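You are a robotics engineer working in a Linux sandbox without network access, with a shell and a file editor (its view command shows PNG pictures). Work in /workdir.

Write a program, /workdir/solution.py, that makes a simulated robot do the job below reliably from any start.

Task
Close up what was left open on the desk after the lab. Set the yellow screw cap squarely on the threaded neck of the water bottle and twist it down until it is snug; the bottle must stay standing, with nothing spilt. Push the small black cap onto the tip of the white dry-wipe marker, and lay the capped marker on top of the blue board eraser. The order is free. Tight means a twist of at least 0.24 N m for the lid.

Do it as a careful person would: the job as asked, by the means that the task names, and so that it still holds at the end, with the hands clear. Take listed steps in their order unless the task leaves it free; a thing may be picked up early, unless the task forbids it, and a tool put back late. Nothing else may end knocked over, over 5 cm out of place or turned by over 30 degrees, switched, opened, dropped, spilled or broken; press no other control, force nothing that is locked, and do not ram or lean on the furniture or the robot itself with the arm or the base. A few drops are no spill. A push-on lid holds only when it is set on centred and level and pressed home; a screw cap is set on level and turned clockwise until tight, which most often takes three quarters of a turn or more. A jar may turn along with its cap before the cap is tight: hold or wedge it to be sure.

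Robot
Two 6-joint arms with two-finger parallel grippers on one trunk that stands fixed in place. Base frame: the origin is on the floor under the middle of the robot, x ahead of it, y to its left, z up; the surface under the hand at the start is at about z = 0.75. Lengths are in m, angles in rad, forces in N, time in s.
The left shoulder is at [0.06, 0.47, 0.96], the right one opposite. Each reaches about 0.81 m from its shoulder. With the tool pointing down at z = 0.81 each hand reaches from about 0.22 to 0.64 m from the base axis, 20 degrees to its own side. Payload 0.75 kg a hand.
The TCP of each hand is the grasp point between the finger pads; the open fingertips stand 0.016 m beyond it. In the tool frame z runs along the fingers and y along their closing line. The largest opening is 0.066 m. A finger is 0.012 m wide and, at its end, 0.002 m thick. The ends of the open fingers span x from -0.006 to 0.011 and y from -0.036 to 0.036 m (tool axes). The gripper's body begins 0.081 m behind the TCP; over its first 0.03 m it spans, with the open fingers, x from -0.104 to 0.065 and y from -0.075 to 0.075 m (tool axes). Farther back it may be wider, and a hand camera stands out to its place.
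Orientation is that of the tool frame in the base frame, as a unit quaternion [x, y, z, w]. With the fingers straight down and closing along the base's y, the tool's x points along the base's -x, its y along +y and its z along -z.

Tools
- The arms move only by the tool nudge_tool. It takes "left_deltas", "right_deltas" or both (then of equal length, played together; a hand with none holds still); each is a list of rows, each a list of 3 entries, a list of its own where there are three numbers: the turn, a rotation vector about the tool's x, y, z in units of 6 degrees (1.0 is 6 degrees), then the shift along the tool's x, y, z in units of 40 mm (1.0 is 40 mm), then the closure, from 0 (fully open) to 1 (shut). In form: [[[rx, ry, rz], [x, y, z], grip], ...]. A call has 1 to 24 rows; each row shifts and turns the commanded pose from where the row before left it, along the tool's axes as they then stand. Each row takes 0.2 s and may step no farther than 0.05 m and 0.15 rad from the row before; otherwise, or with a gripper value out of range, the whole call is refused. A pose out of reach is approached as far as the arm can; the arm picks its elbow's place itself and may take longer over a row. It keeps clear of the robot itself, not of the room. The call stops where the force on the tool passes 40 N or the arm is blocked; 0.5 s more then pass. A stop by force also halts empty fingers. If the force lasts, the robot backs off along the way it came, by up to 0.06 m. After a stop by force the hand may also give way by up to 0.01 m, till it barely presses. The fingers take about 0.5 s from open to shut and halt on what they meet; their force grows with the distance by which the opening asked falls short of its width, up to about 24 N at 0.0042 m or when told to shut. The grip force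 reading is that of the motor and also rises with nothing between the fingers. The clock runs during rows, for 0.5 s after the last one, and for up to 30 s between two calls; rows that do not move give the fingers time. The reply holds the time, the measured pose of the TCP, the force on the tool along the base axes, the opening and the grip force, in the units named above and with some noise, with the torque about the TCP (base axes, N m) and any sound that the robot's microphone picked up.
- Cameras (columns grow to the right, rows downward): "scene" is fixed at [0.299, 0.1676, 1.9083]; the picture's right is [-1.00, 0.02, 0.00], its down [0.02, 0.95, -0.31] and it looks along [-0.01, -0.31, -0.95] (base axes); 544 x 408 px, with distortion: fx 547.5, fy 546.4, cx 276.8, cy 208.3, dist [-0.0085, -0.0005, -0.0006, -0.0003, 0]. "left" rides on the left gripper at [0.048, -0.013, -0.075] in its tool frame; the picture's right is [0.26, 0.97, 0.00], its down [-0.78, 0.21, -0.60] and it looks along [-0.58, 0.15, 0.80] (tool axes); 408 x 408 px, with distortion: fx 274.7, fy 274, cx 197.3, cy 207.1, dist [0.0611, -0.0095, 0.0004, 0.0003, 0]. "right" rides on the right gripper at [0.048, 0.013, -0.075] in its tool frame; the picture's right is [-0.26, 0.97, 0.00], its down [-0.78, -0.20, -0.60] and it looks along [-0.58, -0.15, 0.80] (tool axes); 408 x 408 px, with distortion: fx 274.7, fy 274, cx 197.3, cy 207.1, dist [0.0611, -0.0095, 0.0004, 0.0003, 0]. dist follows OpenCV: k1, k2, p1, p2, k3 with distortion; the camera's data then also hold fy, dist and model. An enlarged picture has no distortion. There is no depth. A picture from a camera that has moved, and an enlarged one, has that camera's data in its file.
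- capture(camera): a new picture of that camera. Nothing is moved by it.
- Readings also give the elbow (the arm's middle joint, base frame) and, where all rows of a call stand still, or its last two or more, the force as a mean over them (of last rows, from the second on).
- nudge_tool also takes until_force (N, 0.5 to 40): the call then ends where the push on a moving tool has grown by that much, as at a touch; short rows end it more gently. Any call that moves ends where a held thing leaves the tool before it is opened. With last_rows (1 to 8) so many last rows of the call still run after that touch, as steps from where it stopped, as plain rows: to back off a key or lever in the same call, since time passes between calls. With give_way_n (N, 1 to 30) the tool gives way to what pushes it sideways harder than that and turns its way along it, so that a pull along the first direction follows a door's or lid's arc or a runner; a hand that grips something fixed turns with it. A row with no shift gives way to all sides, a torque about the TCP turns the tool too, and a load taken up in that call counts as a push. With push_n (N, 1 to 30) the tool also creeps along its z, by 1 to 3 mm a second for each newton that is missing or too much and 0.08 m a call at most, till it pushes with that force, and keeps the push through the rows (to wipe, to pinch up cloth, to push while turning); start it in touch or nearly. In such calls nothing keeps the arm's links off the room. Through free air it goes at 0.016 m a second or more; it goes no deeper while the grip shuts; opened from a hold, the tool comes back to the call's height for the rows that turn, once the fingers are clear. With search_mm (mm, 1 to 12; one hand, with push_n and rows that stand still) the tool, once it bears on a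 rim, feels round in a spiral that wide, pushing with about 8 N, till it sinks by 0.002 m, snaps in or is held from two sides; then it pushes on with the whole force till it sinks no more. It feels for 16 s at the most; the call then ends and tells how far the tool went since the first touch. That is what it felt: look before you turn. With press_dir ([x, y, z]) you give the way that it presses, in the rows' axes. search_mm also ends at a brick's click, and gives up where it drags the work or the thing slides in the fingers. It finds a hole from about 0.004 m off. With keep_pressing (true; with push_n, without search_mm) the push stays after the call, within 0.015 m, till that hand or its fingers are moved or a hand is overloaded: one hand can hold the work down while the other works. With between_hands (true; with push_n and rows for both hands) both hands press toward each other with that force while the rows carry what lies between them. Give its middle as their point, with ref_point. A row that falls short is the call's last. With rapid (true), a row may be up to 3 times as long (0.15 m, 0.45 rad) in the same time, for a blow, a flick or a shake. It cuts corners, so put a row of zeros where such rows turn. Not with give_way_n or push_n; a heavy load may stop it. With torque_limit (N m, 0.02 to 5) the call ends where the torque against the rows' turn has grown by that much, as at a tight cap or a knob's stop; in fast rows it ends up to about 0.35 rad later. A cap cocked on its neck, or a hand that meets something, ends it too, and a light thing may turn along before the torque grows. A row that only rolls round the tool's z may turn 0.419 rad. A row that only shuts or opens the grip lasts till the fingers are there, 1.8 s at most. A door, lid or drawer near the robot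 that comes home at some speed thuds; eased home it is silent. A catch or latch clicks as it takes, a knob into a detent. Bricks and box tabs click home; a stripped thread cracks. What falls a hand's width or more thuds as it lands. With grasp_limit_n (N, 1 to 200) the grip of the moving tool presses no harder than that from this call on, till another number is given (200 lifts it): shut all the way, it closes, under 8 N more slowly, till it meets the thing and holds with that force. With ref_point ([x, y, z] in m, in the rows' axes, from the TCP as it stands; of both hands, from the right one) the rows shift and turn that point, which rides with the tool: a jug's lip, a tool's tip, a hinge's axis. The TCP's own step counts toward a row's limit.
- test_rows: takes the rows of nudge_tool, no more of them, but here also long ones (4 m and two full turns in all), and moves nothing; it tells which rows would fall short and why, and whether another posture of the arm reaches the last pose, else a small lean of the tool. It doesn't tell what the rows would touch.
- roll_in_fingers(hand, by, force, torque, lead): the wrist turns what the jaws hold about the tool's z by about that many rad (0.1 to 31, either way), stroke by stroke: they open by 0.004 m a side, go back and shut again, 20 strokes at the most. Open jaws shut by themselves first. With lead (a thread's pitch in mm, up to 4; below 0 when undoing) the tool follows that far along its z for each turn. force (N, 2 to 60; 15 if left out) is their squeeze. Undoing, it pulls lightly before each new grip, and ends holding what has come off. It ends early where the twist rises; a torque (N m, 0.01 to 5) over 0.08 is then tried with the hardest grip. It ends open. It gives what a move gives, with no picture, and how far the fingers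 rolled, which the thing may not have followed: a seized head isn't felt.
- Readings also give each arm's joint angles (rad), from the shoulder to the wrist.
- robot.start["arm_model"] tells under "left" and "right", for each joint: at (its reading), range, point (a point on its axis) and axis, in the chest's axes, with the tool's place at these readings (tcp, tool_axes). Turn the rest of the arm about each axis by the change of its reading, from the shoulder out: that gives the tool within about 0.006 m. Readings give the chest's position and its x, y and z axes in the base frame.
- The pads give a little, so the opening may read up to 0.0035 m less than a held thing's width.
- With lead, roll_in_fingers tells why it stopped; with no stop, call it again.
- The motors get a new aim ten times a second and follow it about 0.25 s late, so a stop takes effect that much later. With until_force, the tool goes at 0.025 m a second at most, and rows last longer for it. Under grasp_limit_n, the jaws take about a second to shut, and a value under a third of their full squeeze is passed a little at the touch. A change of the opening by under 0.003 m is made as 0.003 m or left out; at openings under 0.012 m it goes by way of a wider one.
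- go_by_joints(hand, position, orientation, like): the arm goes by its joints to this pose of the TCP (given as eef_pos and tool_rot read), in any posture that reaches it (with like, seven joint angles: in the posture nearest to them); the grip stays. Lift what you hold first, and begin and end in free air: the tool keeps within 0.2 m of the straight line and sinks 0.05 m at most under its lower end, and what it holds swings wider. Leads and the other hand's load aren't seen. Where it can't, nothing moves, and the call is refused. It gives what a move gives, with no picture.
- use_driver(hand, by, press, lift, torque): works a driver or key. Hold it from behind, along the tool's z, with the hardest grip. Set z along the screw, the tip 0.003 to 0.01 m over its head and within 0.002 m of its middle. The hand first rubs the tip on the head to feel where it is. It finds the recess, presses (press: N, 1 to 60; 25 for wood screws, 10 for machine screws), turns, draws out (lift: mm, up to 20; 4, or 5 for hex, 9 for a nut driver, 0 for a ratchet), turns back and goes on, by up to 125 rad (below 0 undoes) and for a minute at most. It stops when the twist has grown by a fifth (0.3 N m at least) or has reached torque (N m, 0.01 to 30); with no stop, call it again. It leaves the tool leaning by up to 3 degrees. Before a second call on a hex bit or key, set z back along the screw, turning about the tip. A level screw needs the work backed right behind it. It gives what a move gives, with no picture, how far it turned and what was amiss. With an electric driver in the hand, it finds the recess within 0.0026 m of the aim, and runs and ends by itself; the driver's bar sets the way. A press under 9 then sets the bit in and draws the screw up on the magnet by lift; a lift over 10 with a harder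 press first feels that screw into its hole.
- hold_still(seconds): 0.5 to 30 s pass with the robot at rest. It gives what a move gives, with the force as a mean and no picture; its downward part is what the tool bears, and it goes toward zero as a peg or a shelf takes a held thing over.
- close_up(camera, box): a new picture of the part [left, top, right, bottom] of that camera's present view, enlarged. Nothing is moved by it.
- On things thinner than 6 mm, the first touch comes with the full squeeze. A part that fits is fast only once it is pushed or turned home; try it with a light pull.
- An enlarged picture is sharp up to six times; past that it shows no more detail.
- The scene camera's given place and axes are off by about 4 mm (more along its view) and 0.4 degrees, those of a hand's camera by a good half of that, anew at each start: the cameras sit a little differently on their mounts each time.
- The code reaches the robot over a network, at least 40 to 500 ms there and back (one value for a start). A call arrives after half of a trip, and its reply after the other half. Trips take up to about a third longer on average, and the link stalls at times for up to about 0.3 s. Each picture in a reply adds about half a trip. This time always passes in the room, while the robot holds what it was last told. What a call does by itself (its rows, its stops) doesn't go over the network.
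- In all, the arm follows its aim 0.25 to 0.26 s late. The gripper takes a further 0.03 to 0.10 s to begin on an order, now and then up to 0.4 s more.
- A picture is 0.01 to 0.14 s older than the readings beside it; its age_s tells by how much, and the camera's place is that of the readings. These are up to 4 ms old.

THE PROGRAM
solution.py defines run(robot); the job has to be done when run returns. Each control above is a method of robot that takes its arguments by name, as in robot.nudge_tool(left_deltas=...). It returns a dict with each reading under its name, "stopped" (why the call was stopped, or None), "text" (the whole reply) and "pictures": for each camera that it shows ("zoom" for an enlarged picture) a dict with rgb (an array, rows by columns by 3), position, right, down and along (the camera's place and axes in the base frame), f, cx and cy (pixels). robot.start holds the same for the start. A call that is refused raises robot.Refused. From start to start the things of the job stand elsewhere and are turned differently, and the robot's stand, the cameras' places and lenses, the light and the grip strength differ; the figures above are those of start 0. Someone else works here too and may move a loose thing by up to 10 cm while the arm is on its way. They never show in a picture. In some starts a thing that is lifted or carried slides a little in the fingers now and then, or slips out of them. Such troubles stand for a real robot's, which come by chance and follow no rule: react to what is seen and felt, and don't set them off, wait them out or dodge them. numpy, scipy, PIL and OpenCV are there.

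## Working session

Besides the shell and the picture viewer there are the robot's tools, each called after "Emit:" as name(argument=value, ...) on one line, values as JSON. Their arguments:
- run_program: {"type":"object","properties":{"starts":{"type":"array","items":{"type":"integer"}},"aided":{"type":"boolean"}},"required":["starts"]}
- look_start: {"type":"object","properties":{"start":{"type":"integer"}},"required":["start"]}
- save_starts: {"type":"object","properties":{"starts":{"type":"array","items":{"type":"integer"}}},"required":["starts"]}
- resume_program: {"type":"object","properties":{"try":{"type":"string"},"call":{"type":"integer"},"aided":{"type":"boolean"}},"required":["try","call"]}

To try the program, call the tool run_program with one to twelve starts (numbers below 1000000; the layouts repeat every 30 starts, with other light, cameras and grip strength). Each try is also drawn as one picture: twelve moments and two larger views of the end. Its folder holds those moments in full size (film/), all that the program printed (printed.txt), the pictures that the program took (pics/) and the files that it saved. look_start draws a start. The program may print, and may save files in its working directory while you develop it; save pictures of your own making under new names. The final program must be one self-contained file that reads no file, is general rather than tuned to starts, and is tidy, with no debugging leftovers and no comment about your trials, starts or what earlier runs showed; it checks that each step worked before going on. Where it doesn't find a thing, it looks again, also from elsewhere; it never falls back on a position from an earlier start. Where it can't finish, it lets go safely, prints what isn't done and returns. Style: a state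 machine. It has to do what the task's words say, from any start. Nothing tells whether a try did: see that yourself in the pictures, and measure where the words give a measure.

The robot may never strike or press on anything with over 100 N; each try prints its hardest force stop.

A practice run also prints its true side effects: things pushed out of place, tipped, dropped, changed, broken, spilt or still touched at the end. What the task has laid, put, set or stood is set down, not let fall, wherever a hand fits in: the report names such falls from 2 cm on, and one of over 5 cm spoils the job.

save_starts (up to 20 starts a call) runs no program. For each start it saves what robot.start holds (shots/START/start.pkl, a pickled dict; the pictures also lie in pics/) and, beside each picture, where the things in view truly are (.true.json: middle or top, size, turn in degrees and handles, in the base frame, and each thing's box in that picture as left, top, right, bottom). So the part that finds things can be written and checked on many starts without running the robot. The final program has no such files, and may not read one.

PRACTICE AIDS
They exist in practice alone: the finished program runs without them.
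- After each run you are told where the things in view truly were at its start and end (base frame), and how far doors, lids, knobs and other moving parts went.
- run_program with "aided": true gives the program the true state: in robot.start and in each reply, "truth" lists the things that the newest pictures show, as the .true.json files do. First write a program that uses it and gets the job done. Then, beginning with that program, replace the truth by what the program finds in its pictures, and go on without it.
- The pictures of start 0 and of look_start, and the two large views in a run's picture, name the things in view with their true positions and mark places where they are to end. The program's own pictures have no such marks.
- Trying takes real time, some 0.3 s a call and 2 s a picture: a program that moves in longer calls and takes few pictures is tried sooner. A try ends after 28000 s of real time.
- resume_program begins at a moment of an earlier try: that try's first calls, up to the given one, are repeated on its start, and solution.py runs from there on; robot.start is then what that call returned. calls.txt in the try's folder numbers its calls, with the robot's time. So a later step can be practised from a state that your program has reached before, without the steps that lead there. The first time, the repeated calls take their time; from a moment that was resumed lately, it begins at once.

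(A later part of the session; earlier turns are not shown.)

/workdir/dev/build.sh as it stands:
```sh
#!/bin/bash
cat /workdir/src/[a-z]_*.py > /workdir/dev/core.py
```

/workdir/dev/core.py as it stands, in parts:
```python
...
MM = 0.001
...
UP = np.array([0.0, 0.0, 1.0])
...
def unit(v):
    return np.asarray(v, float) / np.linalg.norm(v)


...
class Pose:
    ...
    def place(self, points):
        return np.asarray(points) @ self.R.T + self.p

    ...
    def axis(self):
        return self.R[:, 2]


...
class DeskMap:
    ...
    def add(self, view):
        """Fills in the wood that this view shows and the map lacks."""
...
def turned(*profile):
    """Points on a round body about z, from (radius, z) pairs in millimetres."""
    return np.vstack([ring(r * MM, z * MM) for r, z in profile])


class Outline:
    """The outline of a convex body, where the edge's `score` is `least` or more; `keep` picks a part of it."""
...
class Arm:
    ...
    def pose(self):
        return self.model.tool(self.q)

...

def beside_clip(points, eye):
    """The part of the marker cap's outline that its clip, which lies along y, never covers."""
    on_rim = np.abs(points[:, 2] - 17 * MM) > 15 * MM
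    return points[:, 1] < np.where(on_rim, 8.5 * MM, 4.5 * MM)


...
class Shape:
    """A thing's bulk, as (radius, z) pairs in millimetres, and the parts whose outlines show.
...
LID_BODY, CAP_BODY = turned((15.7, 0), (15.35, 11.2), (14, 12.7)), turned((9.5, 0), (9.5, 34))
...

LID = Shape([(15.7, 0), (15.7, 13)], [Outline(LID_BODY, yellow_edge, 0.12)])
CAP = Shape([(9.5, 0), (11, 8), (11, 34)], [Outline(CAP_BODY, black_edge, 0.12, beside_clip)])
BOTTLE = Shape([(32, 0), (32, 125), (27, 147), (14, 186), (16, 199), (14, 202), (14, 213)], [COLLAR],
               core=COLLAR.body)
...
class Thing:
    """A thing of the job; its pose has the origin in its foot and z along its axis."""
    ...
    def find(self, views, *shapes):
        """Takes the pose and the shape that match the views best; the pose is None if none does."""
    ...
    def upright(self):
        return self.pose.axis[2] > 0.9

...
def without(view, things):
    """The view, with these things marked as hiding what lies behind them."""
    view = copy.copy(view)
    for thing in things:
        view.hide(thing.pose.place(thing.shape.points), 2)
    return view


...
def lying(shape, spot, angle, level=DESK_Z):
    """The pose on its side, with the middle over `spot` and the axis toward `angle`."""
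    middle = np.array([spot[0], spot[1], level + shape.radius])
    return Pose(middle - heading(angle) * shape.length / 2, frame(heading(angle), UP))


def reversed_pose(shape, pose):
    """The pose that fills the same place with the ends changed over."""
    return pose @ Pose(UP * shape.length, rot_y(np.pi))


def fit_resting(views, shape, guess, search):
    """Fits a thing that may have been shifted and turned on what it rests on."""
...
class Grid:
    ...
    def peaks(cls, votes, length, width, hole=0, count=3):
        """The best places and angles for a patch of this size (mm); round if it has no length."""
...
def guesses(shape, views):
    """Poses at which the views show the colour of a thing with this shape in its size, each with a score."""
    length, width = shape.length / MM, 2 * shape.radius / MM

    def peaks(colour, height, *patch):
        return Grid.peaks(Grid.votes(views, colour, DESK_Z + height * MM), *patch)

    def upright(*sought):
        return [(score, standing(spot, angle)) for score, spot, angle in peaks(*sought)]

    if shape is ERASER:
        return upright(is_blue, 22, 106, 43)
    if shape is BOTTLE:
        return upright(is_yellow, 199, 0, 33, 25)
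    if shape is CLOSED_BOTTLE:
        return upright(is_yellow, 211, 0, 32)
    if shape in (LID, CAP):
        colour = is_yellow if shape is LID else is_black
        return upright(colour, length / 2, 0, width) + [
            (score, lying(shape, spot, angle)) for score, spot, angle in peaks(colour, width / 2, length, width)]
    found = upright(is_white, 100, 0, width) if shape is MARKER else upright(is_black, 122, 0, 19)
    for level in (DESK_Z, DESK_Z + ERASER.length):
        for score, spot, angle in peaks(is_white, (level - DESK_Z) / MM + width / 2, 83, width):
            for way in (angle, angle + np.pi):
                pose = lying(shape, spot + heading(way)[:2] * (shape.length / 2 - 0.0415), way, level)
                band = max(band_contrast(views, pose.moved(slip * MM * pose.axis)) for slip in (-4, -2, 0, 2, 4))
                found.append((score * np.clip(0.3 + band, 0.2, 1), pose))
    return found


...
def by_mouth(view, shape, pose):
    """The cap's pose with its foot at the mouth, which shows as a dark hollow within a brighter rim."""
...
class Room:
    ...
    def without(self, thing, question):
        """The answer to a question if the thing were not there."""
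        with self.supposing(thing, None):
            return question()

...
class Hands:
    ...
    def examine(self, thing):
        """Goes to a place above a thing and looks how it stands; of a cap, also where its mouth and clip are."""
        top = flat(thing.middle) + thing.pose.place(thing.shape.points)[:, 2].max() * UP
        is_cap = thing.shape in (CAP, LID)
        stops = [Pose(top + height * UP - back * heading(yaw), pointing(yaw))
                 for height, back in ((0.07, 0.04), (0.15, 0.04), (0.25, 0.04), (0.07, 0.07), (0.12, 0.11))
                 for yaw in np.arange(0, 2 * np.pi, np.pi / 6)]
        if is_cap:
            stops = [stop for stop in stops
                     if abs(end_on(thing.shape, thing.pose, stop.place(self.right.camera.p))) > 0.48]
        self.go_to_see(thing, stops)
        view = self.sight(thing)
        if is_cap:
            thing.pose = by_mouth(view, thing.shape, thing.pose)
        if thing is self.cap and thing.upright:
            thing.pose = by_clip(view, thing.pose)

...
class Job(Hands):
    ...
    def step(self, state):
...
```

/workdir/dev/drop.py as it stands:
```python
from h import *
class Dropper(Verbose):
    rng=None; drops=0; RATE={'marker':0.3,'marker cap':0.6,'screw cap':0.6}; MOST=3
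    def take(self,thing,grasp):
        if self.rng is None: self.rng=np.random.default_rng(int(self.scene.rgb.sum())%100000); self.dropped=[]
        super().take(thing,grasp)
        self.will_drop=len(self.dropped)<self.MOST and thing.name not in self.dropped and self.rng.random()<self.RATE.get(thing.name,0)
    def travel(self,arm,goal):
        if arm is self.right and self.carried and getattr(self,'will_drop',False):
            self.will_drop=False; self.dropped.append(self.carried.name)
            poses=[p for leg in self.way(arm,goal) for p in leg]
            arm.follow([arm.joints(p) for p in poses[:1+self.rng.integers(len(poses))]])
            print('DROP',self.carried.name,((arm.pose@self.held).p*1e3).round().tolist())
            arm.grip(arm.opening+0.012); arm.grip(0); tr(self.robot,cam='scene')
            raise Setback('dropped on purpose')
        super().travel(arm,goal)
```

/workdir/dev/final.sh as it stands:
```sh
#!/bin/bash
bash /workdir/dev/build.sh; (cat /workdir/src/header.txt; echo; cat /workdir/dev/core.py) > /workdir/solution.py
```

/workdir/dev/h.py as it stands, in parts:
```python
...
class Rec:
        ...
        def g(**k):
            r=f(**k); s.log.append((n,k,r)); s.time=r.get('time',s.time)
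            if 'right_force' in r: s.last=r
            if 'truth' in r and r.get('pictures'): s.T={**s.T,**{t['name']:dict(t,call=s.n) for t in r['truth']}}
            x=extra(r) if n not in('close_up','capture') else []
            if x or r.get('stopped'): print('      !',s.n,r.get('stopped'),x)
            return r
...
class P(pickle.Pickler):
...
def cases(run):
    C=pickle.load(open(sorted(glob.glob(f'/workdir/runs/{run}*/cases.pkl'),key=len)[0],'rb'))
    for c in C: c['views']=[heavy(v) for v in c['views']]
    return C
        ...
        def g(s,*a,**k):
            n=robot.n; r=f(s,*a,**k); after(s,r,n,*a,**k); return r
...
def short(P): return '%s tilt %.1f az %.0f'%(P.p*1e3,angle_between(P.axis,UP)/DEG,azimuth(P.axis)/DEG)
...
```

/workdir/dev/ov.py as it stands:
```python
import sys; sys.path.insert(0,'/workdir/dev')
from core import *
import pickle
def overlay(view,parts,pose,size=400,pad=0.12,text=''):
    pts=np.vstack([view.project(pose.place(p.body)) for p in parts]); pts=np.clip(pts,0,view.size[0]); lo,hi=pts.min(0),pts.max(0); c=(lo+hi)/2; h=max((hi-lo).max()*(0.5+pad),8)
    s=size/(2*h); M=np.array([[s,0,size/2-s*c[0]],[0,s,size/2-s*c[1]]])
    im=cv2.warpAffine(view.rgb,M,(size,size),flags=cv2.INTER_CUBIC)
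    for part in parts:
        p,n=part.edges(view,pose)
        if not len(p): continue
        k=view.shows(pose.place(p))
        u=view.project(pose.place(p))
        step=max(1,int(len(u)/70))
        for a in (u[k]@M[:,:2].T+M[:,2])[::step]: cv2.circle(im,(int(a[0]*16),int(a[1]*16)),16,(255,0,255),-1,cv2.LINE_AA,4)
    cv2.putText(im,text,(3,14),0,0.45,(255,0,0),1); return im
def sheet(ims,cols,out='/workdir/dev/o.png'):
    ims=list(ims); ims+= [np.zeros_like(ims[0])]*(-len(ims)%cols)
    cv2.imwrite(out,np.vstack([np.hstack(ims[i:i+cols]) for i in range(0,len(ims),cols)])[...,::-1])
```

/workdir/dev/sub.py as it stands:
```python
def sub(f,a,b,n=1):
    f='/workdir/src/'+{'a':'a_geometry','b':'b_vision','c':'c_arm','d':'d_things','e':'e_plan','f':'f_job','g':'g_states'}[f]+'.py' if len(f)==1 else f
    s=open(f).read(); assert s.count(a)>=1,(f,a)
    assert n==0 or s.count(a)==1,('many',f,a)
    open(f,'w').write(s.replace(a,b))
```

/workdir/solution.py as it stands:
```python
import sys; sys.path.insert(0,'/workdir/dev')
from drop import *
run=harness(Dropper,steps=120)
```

View /workdir/dev/o.png

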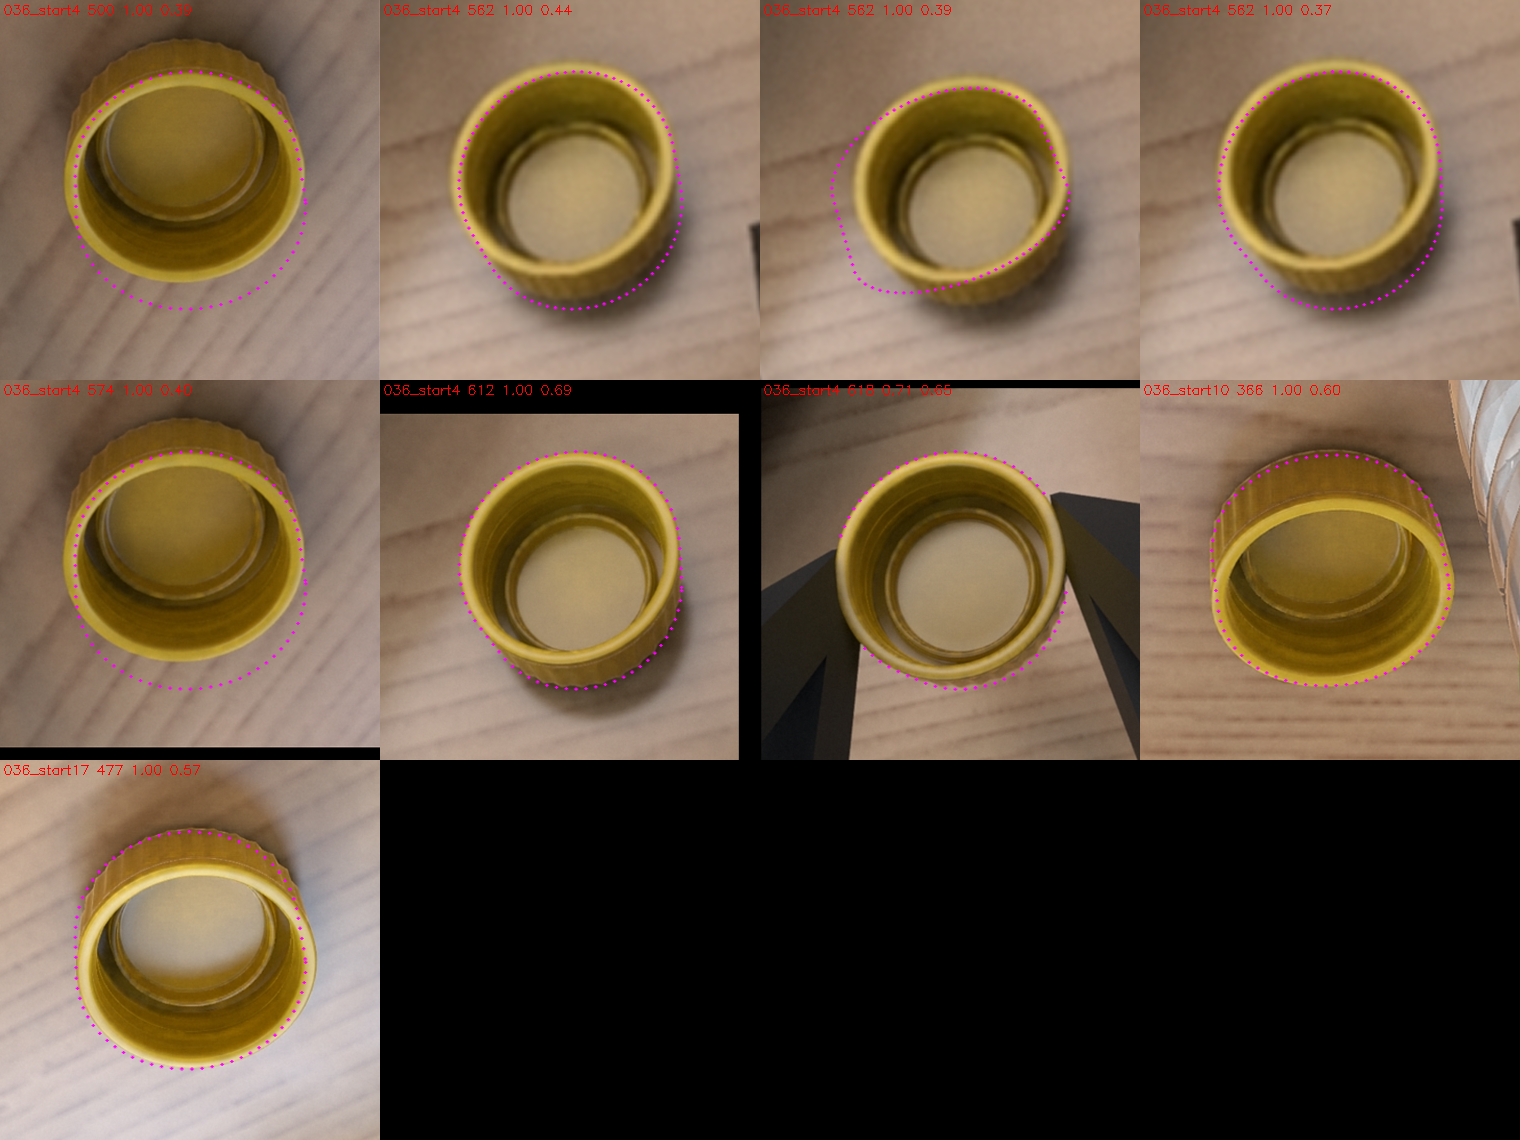

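```bash
cd /workdir; sed -n 150,385p src/b_vision.py
```

```text
            return 0
        pairs = np.array(pairs, float)
        pixels, points = pairs[:, :2].copy(), view.on_level(pairs[:, 2:])
        found, _, _, agreeing = cv2.solvePnPRansac(
            points, pixels, view.K, None, iterationsCount=1500, reprojectionError=2.0,
            confidence=0.9999, flags=cv2.SOLVEPNP_AP3P)
        if not found or len(agreeing) < 10:
            return 0
        pixels, points, start = pixels[agreeing.ravel()], points[agreeing.ravel()], view.pose

        def misfit(x):
            view.pose = start.moved(x[:3], x[3:])
            return np.r_[(view.project(points) - pixels).ravel(), x[:3] / 0.01, x[3:] / 0.05]

        misfit(least_squares(misfit, np.zeros(6)).x)
        return len(agreeing)

    def align(self, view, seen, wood):
        """Polishes the view's pose pixel by pixel; gives the share that matches and the pose's covariance."""
        local = view.rays(view.pixels()) @ view.pose.R
        seen_slope = np.gradient(seen)
        for _ in range(8):
            expected, known = self.expected(view)
            use = shrink(known & wood, 3)
            if use.sum() < 5000:
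                break
            likeness = blur(expected * seen, 8, use) / np.sqrt(
                blur(expected ** 2, 8, use) * blur(seen ** 2, 8, use) + 1e-6)
            x, y = local[use, 0], local[use, 1]
            nearness = local[use] @ view.pose.R[2] / (DESK_Z - view.pose.p[2])
            zero = np.zeros_like(x)
            across = np.stack([nearness, zero, -x * nearness, -x * y, 1 + x * x, -y], -1)
            along = np.stack([zero, nearness, -y * nearness, -1 - y * y, x * y, x], -1)
            first, second = (view.K[0, 0] * (gx[use, None] * across + gy[use, None] * along)
                             for gy, gx in (np.gradient(expected), seen_slope))
            weight = np.clip(likeness[use, None], 0, 1) ** 3
            normal = (first * weight).T @ second
            normal = (normal + normal.T) / 2
            if np.linalg.eigvalsh(normal)[0] <= 0:
                break
            step = np.linalg.solve(normal, ((first + second) / 2 * weight).T @ (seen - expected)[use])
            view.pose = view.pose.moved(view.pose.R @ step[:3], view.pose.R @ step[3:])
            if step @ normal @ step < 2:
                good, axes = likeness[use] > 0.6, np.kron(np.eye(2), view.pose.R)
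                return good.mean() * (good.sum() > 4000), 10 * axes @ np.linalg.inv(normal) @ axes.T
        return 0.0, None

    def locate(self, view):
        """Corrects the view's pose in place; gives its covariance, or None and leaves the pose."""
        wood = shrink(is_wood(view.rgb) & ~view.hidden, 7)
        seen, guess = grain(lightness(view.rgb), wood), view.pose
        matches = [(0.45, None, guess)]
        for reaches in ((6,), (45, 6)):
            view.pose = guess
            if all(self.match_patches(view, seen, wood, reach) for reach in reaches):
                matches.append((*self.align(view, seen, wood), view.pose))
            if matches[-1][0] > 0.7:
                break
        _, covariance, view.pose = max(matches, key=lambda match: match[0])
        return covariance


# ----------------------------------------------------------- fitting outlines

def yellowness(rgb):
    r, g, b = channels(rgb)
    return (np.minimum(r, 1.25 * g) - b - 1.5 * np.maximum(r - 1.25 * g, 0)) / (r + b + 30)


def redness(rgb):
    r, _, b = channels(rgb)
    return (r - b) / (r + b + 30)


def whiteness(rgb):
    return 0.5 * np.log(np.maximum(channels(rgb)[2], 0) + 10) - 2 * np.abs(redness(rgb))


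def blackness(rgb):
    return -0.5 * np.log(np.maximum(channels(rgb)[0], 0) + 15)


def yellow_edge(inner, outer):
    return yellowness(inner) - yellowness(outer)


def black_edge(inner, outer):
    return blackness(inner) - blackness(outer)


def grey_edge(inner, outer):
    return redness(outer) - redness(inner)


def white_edge(inner, outer):
    """White plastic in the shade may be duller than what lies behind it; so any change of colour counts a little."""
    r, g, b = channels(np.log(np.maximum(inner, 0) + 10) - np.log(np.maximum(outer, 0) + 10))
    change = np.sqrt((0.6 * g) ** 2 + (0.7 * (r - b)) ** 2 + (1.5 * (r + b - 2 * g)) ** 2)
    pale = np.clip((whiteness(inner) - 1.5) / 0.3, 0, 1)
    return np.maximum(whiteness(inner) - whiteness(outer), pale * np.minimum(1.5 * change, 0.12 + 0.4 * change))


def ring(radius, z, n=48):
    a = np.linspace(0, 2 * np.pi, n, endpoint=False)
    return np.stack([radius * np.cos(a), radius * np.sin(a), np.full(n, z)], -1)


def turned(*profile):
    """Points on a round body about z, from (radius, z) pairs in millimetres."""
    return np.vstack([ring(r * MM, z * MM) for r, z in profile])


class Outline:
    """The outline of a convex body, where the edge's `score` is `least` or more; `keep` picks a part of it."""

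    def __init__(self, body, score, least, keep=None):
        self.body, self.score, self.least, self.keep = body, score, least, keep

    def edges(self, view, pose):
        """Points of the body that lie on the edge in this view, with the edge's normals."""
        pixels = view.project(pose.place(self.body))
        order = cv2.convexHull(pixels.astype(np.float32), returnPoints=False).ravel()
        order = np.r_[order, order[0]]
        sides = np.diff(pixels[order], axis=0)
        lengths = np.linalg.norm(sides, axis=1) + 1e-9
        ends = np.cumsum(lengths)
        at = np.linspace(0, ends[-1], int(np.clip(ends[-1] / 2.5, 24, 220)), endpoint=False)
        side = np.searchsorted(ends, at, side="right")
        share = (1 - (ends[side] - at) / lengths[side])[:, None]
        points = self.body[order[side]] * (1 - share) + self.body[order[side + 1]] * share
        normals = np.stack([sides[side, 1], -sides[side, 0]], -1) / lengths[side, None]
        outward = np.sum(normals * (pixels[order[side]] - pixels.mean(0)), 1) > 0
        kept = slice(None) if self.keep is None else self.keep(points, pose.local(view.pose.p))
        return points[kept], np.where(outward[:, None], normals, -normals)[kept]


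class Border:
    """A line around a round body, with the outer side of its edge along z (`way` 1) or against it (-1)."""

    def __init__(self, radius, z, way, score, least):
        self.body, self.way, self.score, self.least = turned((radius, z)), way, score, least

    def edges(self, view, pose):
        eye = pose.local(view.pose.p) - self.body
        outward = self.body * [1, 1, 0] / self.body[0, 0]
        points = self.body[np.sum(eye * outward, 1) > 0.45 * np.linalg.norm(eye[:, :2], axis=1)]
        pixels, around, along = (view.project(pose.place(points + step))
                                 for step in (0, 0.01 * np.cross(UP, points), self.way * 0.1 * MM * UP))
        normals = (around - pixels)[:, ::-1] * [1, -1]
        normals *= np.sign(np.sum(normals * (along - pixels), 1, keepdims=True))
        return points, normals / (np.linalg.norm(normals, axis=1, keepdims=True) + 1e-9)


def find_edges(view, pixels, normals, score, reach, least):
    """How far along each normal the edge lies; NaN where none shows."""
    steps = np.arange(-2 * reach - 7, 2 * reach + 8) / 2
    at = (pixels[:, None] + normals[:, None] * steps[:, None]).astype(np.float32)
    colours = cv2.remap(view.rgb.astype(np.float32), at[..., 0], at[..., 1], cv2.INTER_LINEAR)
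    blocked = cv2.remap(view.hidden.astype(np.uint8), at[..., 0], at[..., 1], cv2.INTER_NEAREST,
                        borderValue=1)
    fall = score((colours[:, 2:-12] + colours[:, 4:-10]) / 2, (colours[:, 10:-4] + colours[:, 12:-2]) / 2)
    fall[grow_along(blocked, 9)[:, 7:-7]] = 0
    best = np.argmax(fall * np.exp(-0.5 * (steps[7:-7] / (1.2 * reach + 1)) ** 2), axis=1)
    rows = np.arange(len(best))
    window = colours[rows[:, None], best[:, None] + np.arange(1, 14)]
    inner, outer = window[:, :2].mean(1), window[:, -2:].mean(1)
    contrast = inner - outer
    share = np.einsum("nkc,nc->nk", window - outer[:, None], contrast) / (
        np.sum(contrast ** 2, 1, keepdims=True) + 1)
    offset = steps[best + 7] + (np.clip(share, 0, 1).sum(1) - 6.5) / 2
    return np.where(fall[rows, best] > least, offset, np.nan)


def grow_along(mask, n):
    return cv2.dilate(mask.astype(np.uint8), np.ones((1, n), np.uint8)) > 0


class Fit:
    """A fitted pose, the share of the outline in sight, and the share of that which agreed."""

    def __init__(self, pose, in_sight=0.0, agreed=0.0):
        self.pose, self.in_sight, self.agreed = pose, in_sight, agreed

    def holds(self, in_sight=0.5, agreed=0.6):
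        return self.in_sight >= in_sight and self.agreed >= agreed


def fit_outline(views, parts, pose_of, spread, search):
    """Fits the pose `pose_of(x)` so that the parts' edges lie on edges in the views.

    `spread` tells how far each x may be from zero and `search` how far, in metres, an edge may
    be from its place. Blur and light make outlines swell or shrink a little; that is fitted too.
    Neighbouring edge points err alike, so the spread is given more weight against them.
    """
    spread = np.r_[spread, 0.3 * MM]
    x = np.zeros(len(spread))
    for search_share in (1.0, 0.5, 0.25, 0.0, 0.0):
        pose, found, total, in_sight = pose_of(x[:-1]), [], 0, 0
        for view in views:
            if view.pose.local(pose.p)[2] < 0.02:
                continue
            size = view.pixel_size(pose.p)
            reach = int(np.clip(search * search_share / size, 2, 40))
            for part in parts:
                points, normals = part.edges(view, pose)
                total += len(points)
                shown = view.shows(pose.place(points)) if len(points) else np.zeros(0, bool)
                if not shown.any():
                    continue
                points, normals = points[shown], normals[shown]
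                pixels = view.project(pose.place(points))
                swelling = isinstance(part, Outline) / view.pixel_size(pose.place(points))
                pixels = pixels + normals * x[-1] * swelling[:, None]
                offset = find_edges(view, pixels, normals, part.score, reach, part.least)
                ok = ~np.isnan(offset)
                in_sight += len(points)
                found.append((view, points[ok], normals[ok], pixels[ok] + normals[ok] * offset[ok, None],
                              swelling[ok], max(0.5, 0.25 * MM / size)))
        if sum(len(entry[1]) for entry in found) < 8:
            return Fit(pose)

        def distances(y):
            placed = pose_of(y[:-1])
            return np.concatenate([(np.sum((v.project(placed.place(p)) - e) * n, 1) + y[-1] * s) / noise
                                   for v, p, n, e, s, noise in found])

        softness = 1 + 6 * search_share

        def misfit(y):
            d = distances(y)
            return np.r_[np.sign(d) * softness * np.sqrt(np.log1p((d / softness) ** 2)), 6 * y / spread]

        x = least_squares(misfit, x, x_scale=spread, max_nfev=25).x
    return Fit(pose_of(x[:-1]), in_sight / total, np.sum(np.abs(distances(x)) < 2.2) / in_sight)
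```

```bash
cd /workdir/dev; cat > t_mouth.py <<'E'
from h import *
import core
def into_mouth(points, eye):
    return np.full(len(points), unit(eye)[2] < -0.45)
ims=[]
R=float(sys.argv[1])
new=Shape([(15.7, 0), (15.7, 13)], [Outline(LID_BODY, yellow_edge, 0.12), Outline(turned((R, 0)), black_edge, 0.08, into_mouth)])
for run,calls in (('036_start4',(500,562,574,612)),('036_start10',range(366,385)),('036_start17',range(477,495))):
    seen=set()
    for c in cases(run):
        if c['call'] in calls and c['shape']=='LID' and c['kind']=='fit_resting' and c['call'] not in seen and abs(c['guess'].axis[2])>0.9:
            seen.add(c['call']); v=c['views'][0]; g=c['guess']
            if g.axis[2]>0: g=reversed_pose(LID,g)
            f=fit_resting([v],new,g,8*MM); up=fit_resting([v],new,reversed_pose(LID,g),8*MM)
            print(run,c['call'],'old',c['fit'].pose.p[:2]*1e3,'%.2f'%c['fit'].agreed,'new',f.pose.p[:2]*1e3,'%.2f'%f.agreed,'as upright %.2f'%up.agreed)
            ims.append(ov.overlay(v,new.parts,f.pose,300,.3,f"{run} {c['call']} {f.in_sight:.2f} {f.agreed:.2f}"))
ov.sheet(ims,5)
E
python t_mouth.py 13.8
```

```text
036_start4 500 old [ 236.98 -314.37] 0.39 new [ 237.37 -308.13] 0.82 as upright 0.39
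036_start4 562 old [ 237.43 -308.39] 0.44 new [ 237.  -308.4] 0.65 as upright 0.47
036_start4 574 old [ 236.11 -314.86] 0.40 new [ 236.53 -308.45] 0.81 as upright 0.40
036_start4 612 old [ 237.4  -308.47] 0.69 new [ 237.46 -308.49] 0.79 as upright 0.62
036_start10 366 old [ 375.94 -202.42] 0.60 new [ 374.04 -201.23] 0.78 as upright 0.60
036_start10 373 old [ 372.91 -201.35] 0.74 new [ 373.   -201.45] 0.84 as upright 0.69
036_start10 377 old [ 372.83 -201.32] 0.67 new [ 372.92 -201.38] 0.78 as upright 0.53
036_start17 477 old [ 315.21 -280.52] 0.57 new [ 315.26 -278.45] 0.78 as upright 0.57
036_start17 482 old [ 315.13 -278.52] 0.73 new [ 315.24 -278.56] 0.75 as upright 0.68
036_start17 486 old [ 315.28 -278.48] 0.72 new [ 315.39 -278.53] 0.81 as upright 0.44
```

```bash
cd /workdir/dev; python - <<'E'
from sub import sub
sub('d','''def beside_clip(points, eye):''','''def from_below(points, eye):
    return np.full(len(points), unit(eye)[2] < -0.45)


def beside_clip(points, eye):''')
sub('d','''LID = Shape([(15.7, 0), (15.7, 13)], [Outline(LID_BODY, yellow_edge, 0.12)])''','''LID = Shape([(15.7, 0), (15.7, 13)],
            [Outline(LID_BODY, yellow_edge, 0.12), Outline(turned((13.8, 0)), black_edge, 0.08, from_below)],
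            core=turned((12, 6)))''')
sub('d','''        return upright(colour, length / 2, 0, width) + [
            (score, lying(shape, spot, angle)) for score, spot, angle in peaks(colour, width / 2, length, width)]
''','''        found = upright(colour, length / 2, 0, width)
        if shape is LID:
            found += [(score, reversed_pose(shape, pose)) for score, pose in found]
        return found + [(score, lying(shape, spot, angle))
                        for score, spot, angle in peaks(colour, width / 2, length, width)]
''')
sub('f','''            thing.pose = by_mouth(view, thing.shape, thing.pose)
''','''            thing.pose = fit_resting([view], thing.shape, by_mouth(view, thing.shape, thing.pose), 6 * MM).pose
''')
E
bash build.sh; python lint.py; cat > t_lidfind.py <<'E'
from h import *
for d in sorted(glob.glob('/workdir/runs/03[56]*')):
    run=d.split('/')[-1]
    for c in cases(run+'/../'+run):
        if c['kind']=='survey' and c['found']['screw cap'] is not None:
            b=Thing('b',BOTTLE,is_yellow,0); b.pose=c['found']['bottle']
            V=[without(v,[b]) for v in c['views']]
            t=Thing('l',LID,is_yellow,0.25); t.find(V); o=c['found']['screw cap']
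            if t.pose is None or not t.upright or np.linalg.norm(t.middle-o.place(UP*0.0065))>0.0007: print(run,c['call'],t.pose and short(t.pose@Pose(UP*0.0065)),'| old',short(o@Pose(UP*0.0065)))
            else: print('.',end='')
E
python t_lidfind.py
```

```text
once: ['__matmul__']
never read: []
beside_clip {'eye'}
is_yellow {'wood'}
is_blue {'wood'}
....................036_start10 363 [ 372.39 -201.5   756.5 ] tilt 180.0 az 0 | old [ 372.47 -200.75  756.5 ] tilt 0.0 az 0
.......036_start17 474 [ 314.75 -278.74  756.5 ] tilt 180.0 az 0 | old [ 314.18 -278.95  756.5 ] tilt 0.0 az 0
......036_start4 497 [ 236.75 -308.7   756.5 ] tilt 180.0 az -0 | old [ 235.25 -308.96  756.5 ] tilt 0.0 az 0
036_start4 571 [ 236.58 -308.28  756.5 ] tilt 180.0 az 0 | old [ 235.62 -307.53  756.5 ] tilt 0.0 az 0
```

```bash
cd /workdir; cat src/a_geometry.py; sed -n 1,150p src/b_vision.py
```

```text
import copy
from collections import namedtuple
from contextlib import contextmanager, suppress
from functools import lru_cache

import cv2
import numpy as np
from scipy.optimize import least_squares
from scipy.spatial import cKDTree
from scipy.spatial.transform import Rotation

MM = 0.001
DEG = np.pi / 180
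DESK_Z = 0.75
UP = np.array([0.0, 0.0, 1.0])


class Setback(Exception):
    """A step did not work; the state machine looks again and decides anew."""


# ------------------------------------------------------------------ geometry

def unit(v):
    return np.asarray(v, float) / np.linalg.norm(v)


def flat(v):
    return np.array([v[0], v[1], 0.0])


def heading(angle):
    return np.array([np.cos(angle), np.sin(angle), 0.0])


def azimuth(v):
    return float(np.arctan2(v[1], v[0]))


def rot_x(a):
    c, s = np.cos(a), np.sin(a)
    return np.array([[1, 0, 0], [0, c, -s], [0, s, c]])


def rot_y(a):
    c, s = np.cos(a), np.sin(a)
    return np.array([[c, 0, s], [0, 1, 0], [-s, 0, c]])


def rot_z(a):
    c, s = np.cos(a), np.sin(a)
    return np.array([[c, -s, 0], [s, c, 0], [0, 0, 1]])


def turn(vector):
    return cv2.Rodrigues(np.array(vector, float))[0]


def turn_of(matrix):
    return Rotation.from_matrix(matrix).as_rotvec()


def pointing(yaw, lean=0.0, roll=0.0):
    """Tool axes: fingers down, the camera looking toward `yaw`, then leant that way and rolled."""
    return rot_z(yaw) @ rot_y(-lean) @ np.diag([-1.0, 1.0, -1.0]) @ rot_z(roll)


def frame(z, y):
    """Axes with this z, and a y as near to the given one as can be."""
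    x = unit(np.cross(y, z))
    return np.array([x, np.cross(unit(z), x), unit(z)]).T


def lever(offset):
    """Turns a small shift and turn at one point into those at another point so far off."""
    return np.block([[np.eye(3), np.cross(offset, np.eye(3))], [np.zeros((3, 3)), np.eye(3)]])


class Pose:
    def __init__(self, p=(0, 0, 0), R=np.eye(3)):
        self.p, self.R = np.array(p, float), np.array(R, float)

    def __matmul__(self, other):
        return Pose(self.p + self.R @ other.p, self.R @ other.R)

    def inverse(self):
        return Pose(-self.R.T @ self.p, self.R.T)

    def place(self, points):
        return np.asarray(points) @ self.R.T + self.p

    def local(self, points):
        return (np.asarray(points) - self.p) @ self.R

    def moved(self, shift, rotation=(0, 0, 0)):
        """Shifted, and turned about its own origin, along the outer frame's axes."""
        return Pose(self.p + shift, turn(rotation) @ self.R)

    def gap_to(self, other):
        return np.r_[other.p - self.p, turn_of(other.R @ self.R.T)]

    def toward(self, other, share):
        gap = self.gap_to(other) * share
        return self.moved(gap[:3], gap[3:])

    @property
    def axis(self):
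        return self.R[:, 2]


# ---------------------------------------------------------------- kinematics

UPPER_ARM = np.array([0.05955, 0.0, 0.3])
FOREARM, HAND = 0.3, 0.1998
JOINT_LOW = np.array([-3.05, -1.81, 0.04, -3.05, -1.83, -3.05])
JOINT_HIGH = np.array([3.05, 1.22, 3.10, 3.05, 2.19, 3.05])


def chain(shoulder, q):
    """The tool's pose, and a point on each joint's axis with that axis."""
    upper = rot_z(q[0]) @ rot_y(q[1])
    elbow = shoulder + upper @ UPPER_ARM
    fore = upper @ rot_y(q[2] - np.pi / 2)
    wrist = elbow + FOREARM * fore[:, 0]
    hand = fore @ rot_x(q[3]) @ rot_y(q[4])
    tool = Pose(wrist + HAND * hand[:, 0], hand @ rot_x(q[5]) @ rot_y(np.pi / 2))
    points = np.array([shoulder, shoulder, elbow, wrist, wrist, wrist])
    axes = np.array([UP, upper[:, 1], upper[:, 1], fore[:, 0], hand[:, 1], hand[:, 0]])
    return tool, points, axes


def jacobian(shoulder, q):
    tool, points, axes = chain(shoulder, q)
    return np.hstack([np.cross(axes, tool.p - points), axes]).T


def joints_for(shoulder, tool):
    """Joint angles (elbow up, wrist bent forward) for a tool pose, or None where it is out of reach."""
    w = tool.p - HAND * tool.axis - shoulder
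    upper, bend = np.linalg.norm(UPPER_ARM), np.arctan2(UPPER_ARM[0], UPPER_ARM[2])
    cosine = (w @ w - upper ** 2 - FOREARM ** 2) / (2 * upper * FOREARM)
    if abs(cosine) >= 1:
        return None
    elbow = np.arccos(cosine)
    lift = np.arctan2(np.hypot(w[0], w[1]), w[2]) - np.arctan2(
        FOREARM * np.sin(elbow), upper + FOREARM * cosine)
    arm = [azimuth(w), lift - bend, elbow + bend]
    m = (rot_z(arm[0]) @ rot_y(lift + elbow - np.pi / 2)).T @ tool.R @ rot_y(-np.pi / 2)
    return np.array(arm + [np.arctan2(m[1, 0], -m[2, 0]), np.arccos(np.clip(m[0, 0], -1, 1)),
                           np.arctan2(m[0, 1], m[0, 2])])


# ------------------------------------------------------------------ pictures

class View:
    """An undistorted picture with the pose of its camera."""

    def __init__(self, picture):
        self.K = np.array([[picture["f"], 0, picture["cx"]],
                           [0, picture.get("fy", picture["f"]), picture["cy"]], [0, 0, 1.0]])
        self.rgb = np.ascontiguousarray(picture["rgb"])
        self.size = self.rgb.shape[1::-1]
        if "dist" in picture:
            maps = cv2.initUndistortRectifyMap(self.K, np.array(picture["dist"], float), None,
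                                               self.K, self.size, cv2.CV_32FC1)
            self.rgb = cv2.remap(self.rgb, *maps, cv2.INTER_CUBIC)
        axes = np.array([picture["right"], picture["down"], picture["along"]]).T
        self.pose = Pose(picture["position"], Rotation.from_matrix(axes).as_matrix())
        self.hidden = np.zeros(self.size[::-1], bool)
        wood = self.rgb[is_wood(self.rgb)]
        self.wood = np.median(wood, 0) if len(wood) > 500 else np.array([190.0, 145.0, 105.0])

    def project(self, points):
        d = self.pose.local(points) @ self.K.T
        return d[..., :2] / np.maximum(d[..., 2:], 1e-4)

    def rays(self, pixels):
        pixels = np.asarray(pixels, float)
        straight = np.concatenate([pixels, np.ones_like(pixels[..., :1])], -1)
        return straight @ np.linalg.inv(self.K).T @ self.pose.R.T

    def on_level(self, pixels, z=DESK_Z):
        d = self.rays(pixels)
        return self.pose.p + d * (z - self.pose.p[2]) / np.minimum(d[..., 2:], -1e-6)

    def homography(self, z=DESK_Z):
        x, y, height = self.pose.p
        return self.K @ self.pose.R.T @ np.array([[1, 0, -x], [0, 1, -y], [0, 0, z - height]])

    def pixels(self):
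        return np.stack(np.meshgrid(np.arange(self.size[0]), np.arange(self.size[1])), -1)

    def pixel_size(self, point):
        return np.maximum(self.pose.local(point)[..., 2], 0.01) / self.K[0, 0]

    def shows(self, points, margin=3):
        u = np.round(self.project(np.atleast_2d(points))).astype(int)
        inside = np.all((u >= margin) & (u < np.array(self.size) - margin), -1)
        inside[inside] = ~self.hidden[u[inside, 1], u[inside, 0]]
        return inside

    def colours(self, points):
        pixels = self.project(points).astype(np.float32)
        return cv2.remap(self.rgb, pixels[None, :, 0], pixels[None, :, 1], cv2.INTER_LINEAR)[0].astype(np.float32)

    def hide(self, points, margin):
        """Marks the outline of a convex part as hiding what lies behind it."""
        points = points[self.pose.local(points)[:, 2] > 5 * MM]
        if len(points) >= 3:
            hull = cv2.convexHull(np.clip(self.project(points), -2e4, 2e4).astype(np.int32))
            mask = cv2.fillConvexPoly(np.zeros(self.hidden.shape, np.uint8), hull, 1)
            self.hidden = self.hidden | grow(mask, 2 * margin + 1)


def shrink(mask, n):
    return cv2.erode(mask.astype(np.uint8), np.ones((n, n), np.uint8), borderValue=0) > 0


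def grow(mask, n):
    return cv2.dilate(mask.astype(np.uint8), np.ones((n, n), np.uint8)) > 0


def blur(image, sigma, mask=None):
    if mask is None:
        return cv2.GaussianBlur(image, (0, 0), sigma)
    weight = mask.astype(np.float32)
    return blur(image * weight, sigma) / (blur(weight, sigma) + 1e-4)


def channels(rgb):
    return np.moveaxis(np.asarray(rgb, np.float32), -1, 0)


def is_wood(rgb):
    r, g, b = channels(blur(rgb, 1.0))
    return (r > 60) & (r - b > 0.13 * r) & (r > 1.04 * g) & (b > 0.3 * r)


def lightness(rgb):
    return np.log(np.maximum(np.asarray(rgb, np.float32) @ np.float32([0.2, 0.45, 0.35]), 0) + 10)


def grain(shade, mask):
    detail = blur(shade, 0.8, mask) - blur(shade, 4.0, mask)
    contrast = np.sqrt(blur(detail * detail, 12, mask) + 0.004 ** 2)
    return np.clip(detail / contrast, -2.5, 2.5) * mask


class DeskMap:
    """The desk top's wood grain seen from above. It tells where a hand camera truly is."""

    CELL, ORIGIN, SIZE = 0.5 * MM, np.array([0.05, -0.7]), (1800, 2000)

    def __init__(self):
        self.to_metres = np.array([[self.CELL, 0, self.ORIGIN[0]],
                                   [0, self.CELL, self.ORIGIN[1]], [0, 0, 1]])
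        self.shade = np.zeros(self.SIZE[::-1], np.float32)
        self.wood = np.zeros(self.SIZE[::-1], bool)

    def add(self, view):
        """Fills in the wood that this view shows and the map lacks."""
        warp = view.homography() @ self.to_metres
        rays = view.rays(view.pixels())
        sharp = (DESK_Z - view.pose.p[2]) / np.minimum(rays[..., 2], -1e-6) < 1.6 * MM * view.K[0, 0]
        usable = shrink(is_wood(view.rgb) & ~view.hidden & sharp, 5).astype(np.uint8)
        wood = cv2.warpPerspective(usable, warp, self.SIZE, flags=cv2.WARP_INVERSE_MAP) > 0
        shade = cv2.warpPerspective(lightness(view.rgb), warp, self.SIZE,
                                    flags=cv2.INTER_CUBIC | cv2.WARP_INVERSE_MAP)
        coarse = blur(shade[::4, ::4].copy(), 5, wood[::4, ::4])
        new = wood & ~self.wood
        self.shade[new] = (shade - cv2.resize(coarse, self.SIZE))[new]
        self.wood |= wood

    def expected(self, view):
        """The grain as this view should show it, and where it is known."""
        warp = view.homography() @ self.to_metres
        triple = np.array([[3, 0, 1], [0, 3, 1], [0, 0, 1.0]])
        large = cv2.warpPerspective(self.shade, triple @ warp, (3 * view.size[0], 3 * view.size[1]))
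        shade = cv2.resize(large, view.size, interpolation=cv2.INTER_AREA)
        known = cv2.warpPerspective(self.wood.astype(np.uint8), warp, view.size,
                                    flags=cv2.INTER_NEAREST) > 0
        rays = view.rays(view.pixels())
        known &= rays[..., 2] < -0.25 * np.linalg.norm(rays, axis=-1)
        return grain(shade, known), known

    def match_patches(self, view, seen, wood, reach, half=18, step=14):
        """Moves the view's pose to where most patches of grain agree; gives their number."""
        expected = np.pad(self.expected(view)[0], reach)
        cover = cv2.blur(wood.astype(np.float32), (2 * half + 1,) * 2)
        pairs = []
        for y in range(half, view.size[1] - half, step):
            for x in range(half, view.size[0] - half, step):
                if cover[y, x] < 0.85:
                    continue
                patch = seen[y - half:y + half + 1, x - half:x + half + 1]
                window = expected[y - half:y + half + 2 * reach + 1, x - half:x + half + 2 * reach + 1]
                score = cv2.matchTemplate(window, patch, cv2.TM_CCORR) / ((patch * patch).sum() + 1)
                row, column = np.unravel_index(score.argmax(), score.shape)
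                if score[row, column] > 0.35:
                    pairs.append((x, y, x + column - reach, y + row - reach))
        if len(pairs) < 12:
            return 0
```

```bash
cd /workdir; bash dev/final.sh; cp solution.py dev/final_037.py; python -c "import solution"; grep -n "open(\|pickle\|truth\|/workdir\|#" solution.py | grep -v "# ---" | head; awk 'length>120' solution.py | wc -l; wc -l solution.py
```

```text
1916:    # What is done, and what can be done next
2102:    # States
0
2337 solution.py
```

```bash
cd /workdir/dev; python - <<'E'
from sub import sub
sub('g','''    def step(self, state):
        try:
            return state()
        except (Setback, self.robot.Refused) as trouble:
''','''    def step(self, state):
        """Runs a state. Whatever goes wrong in it leads to letting go safely and looking anew."""
        try:
            return state()
        except Exception as trouble:
''')
E
bash final.sh; python lint.py; cp ../solution.py final_037.py; cd ..; python -c "import solution"
```

```text
once: ['__matmul__']
never read: []
beside_clip {'eye'}
is_yellow {'wood'}
is_blue {'wood'}
```

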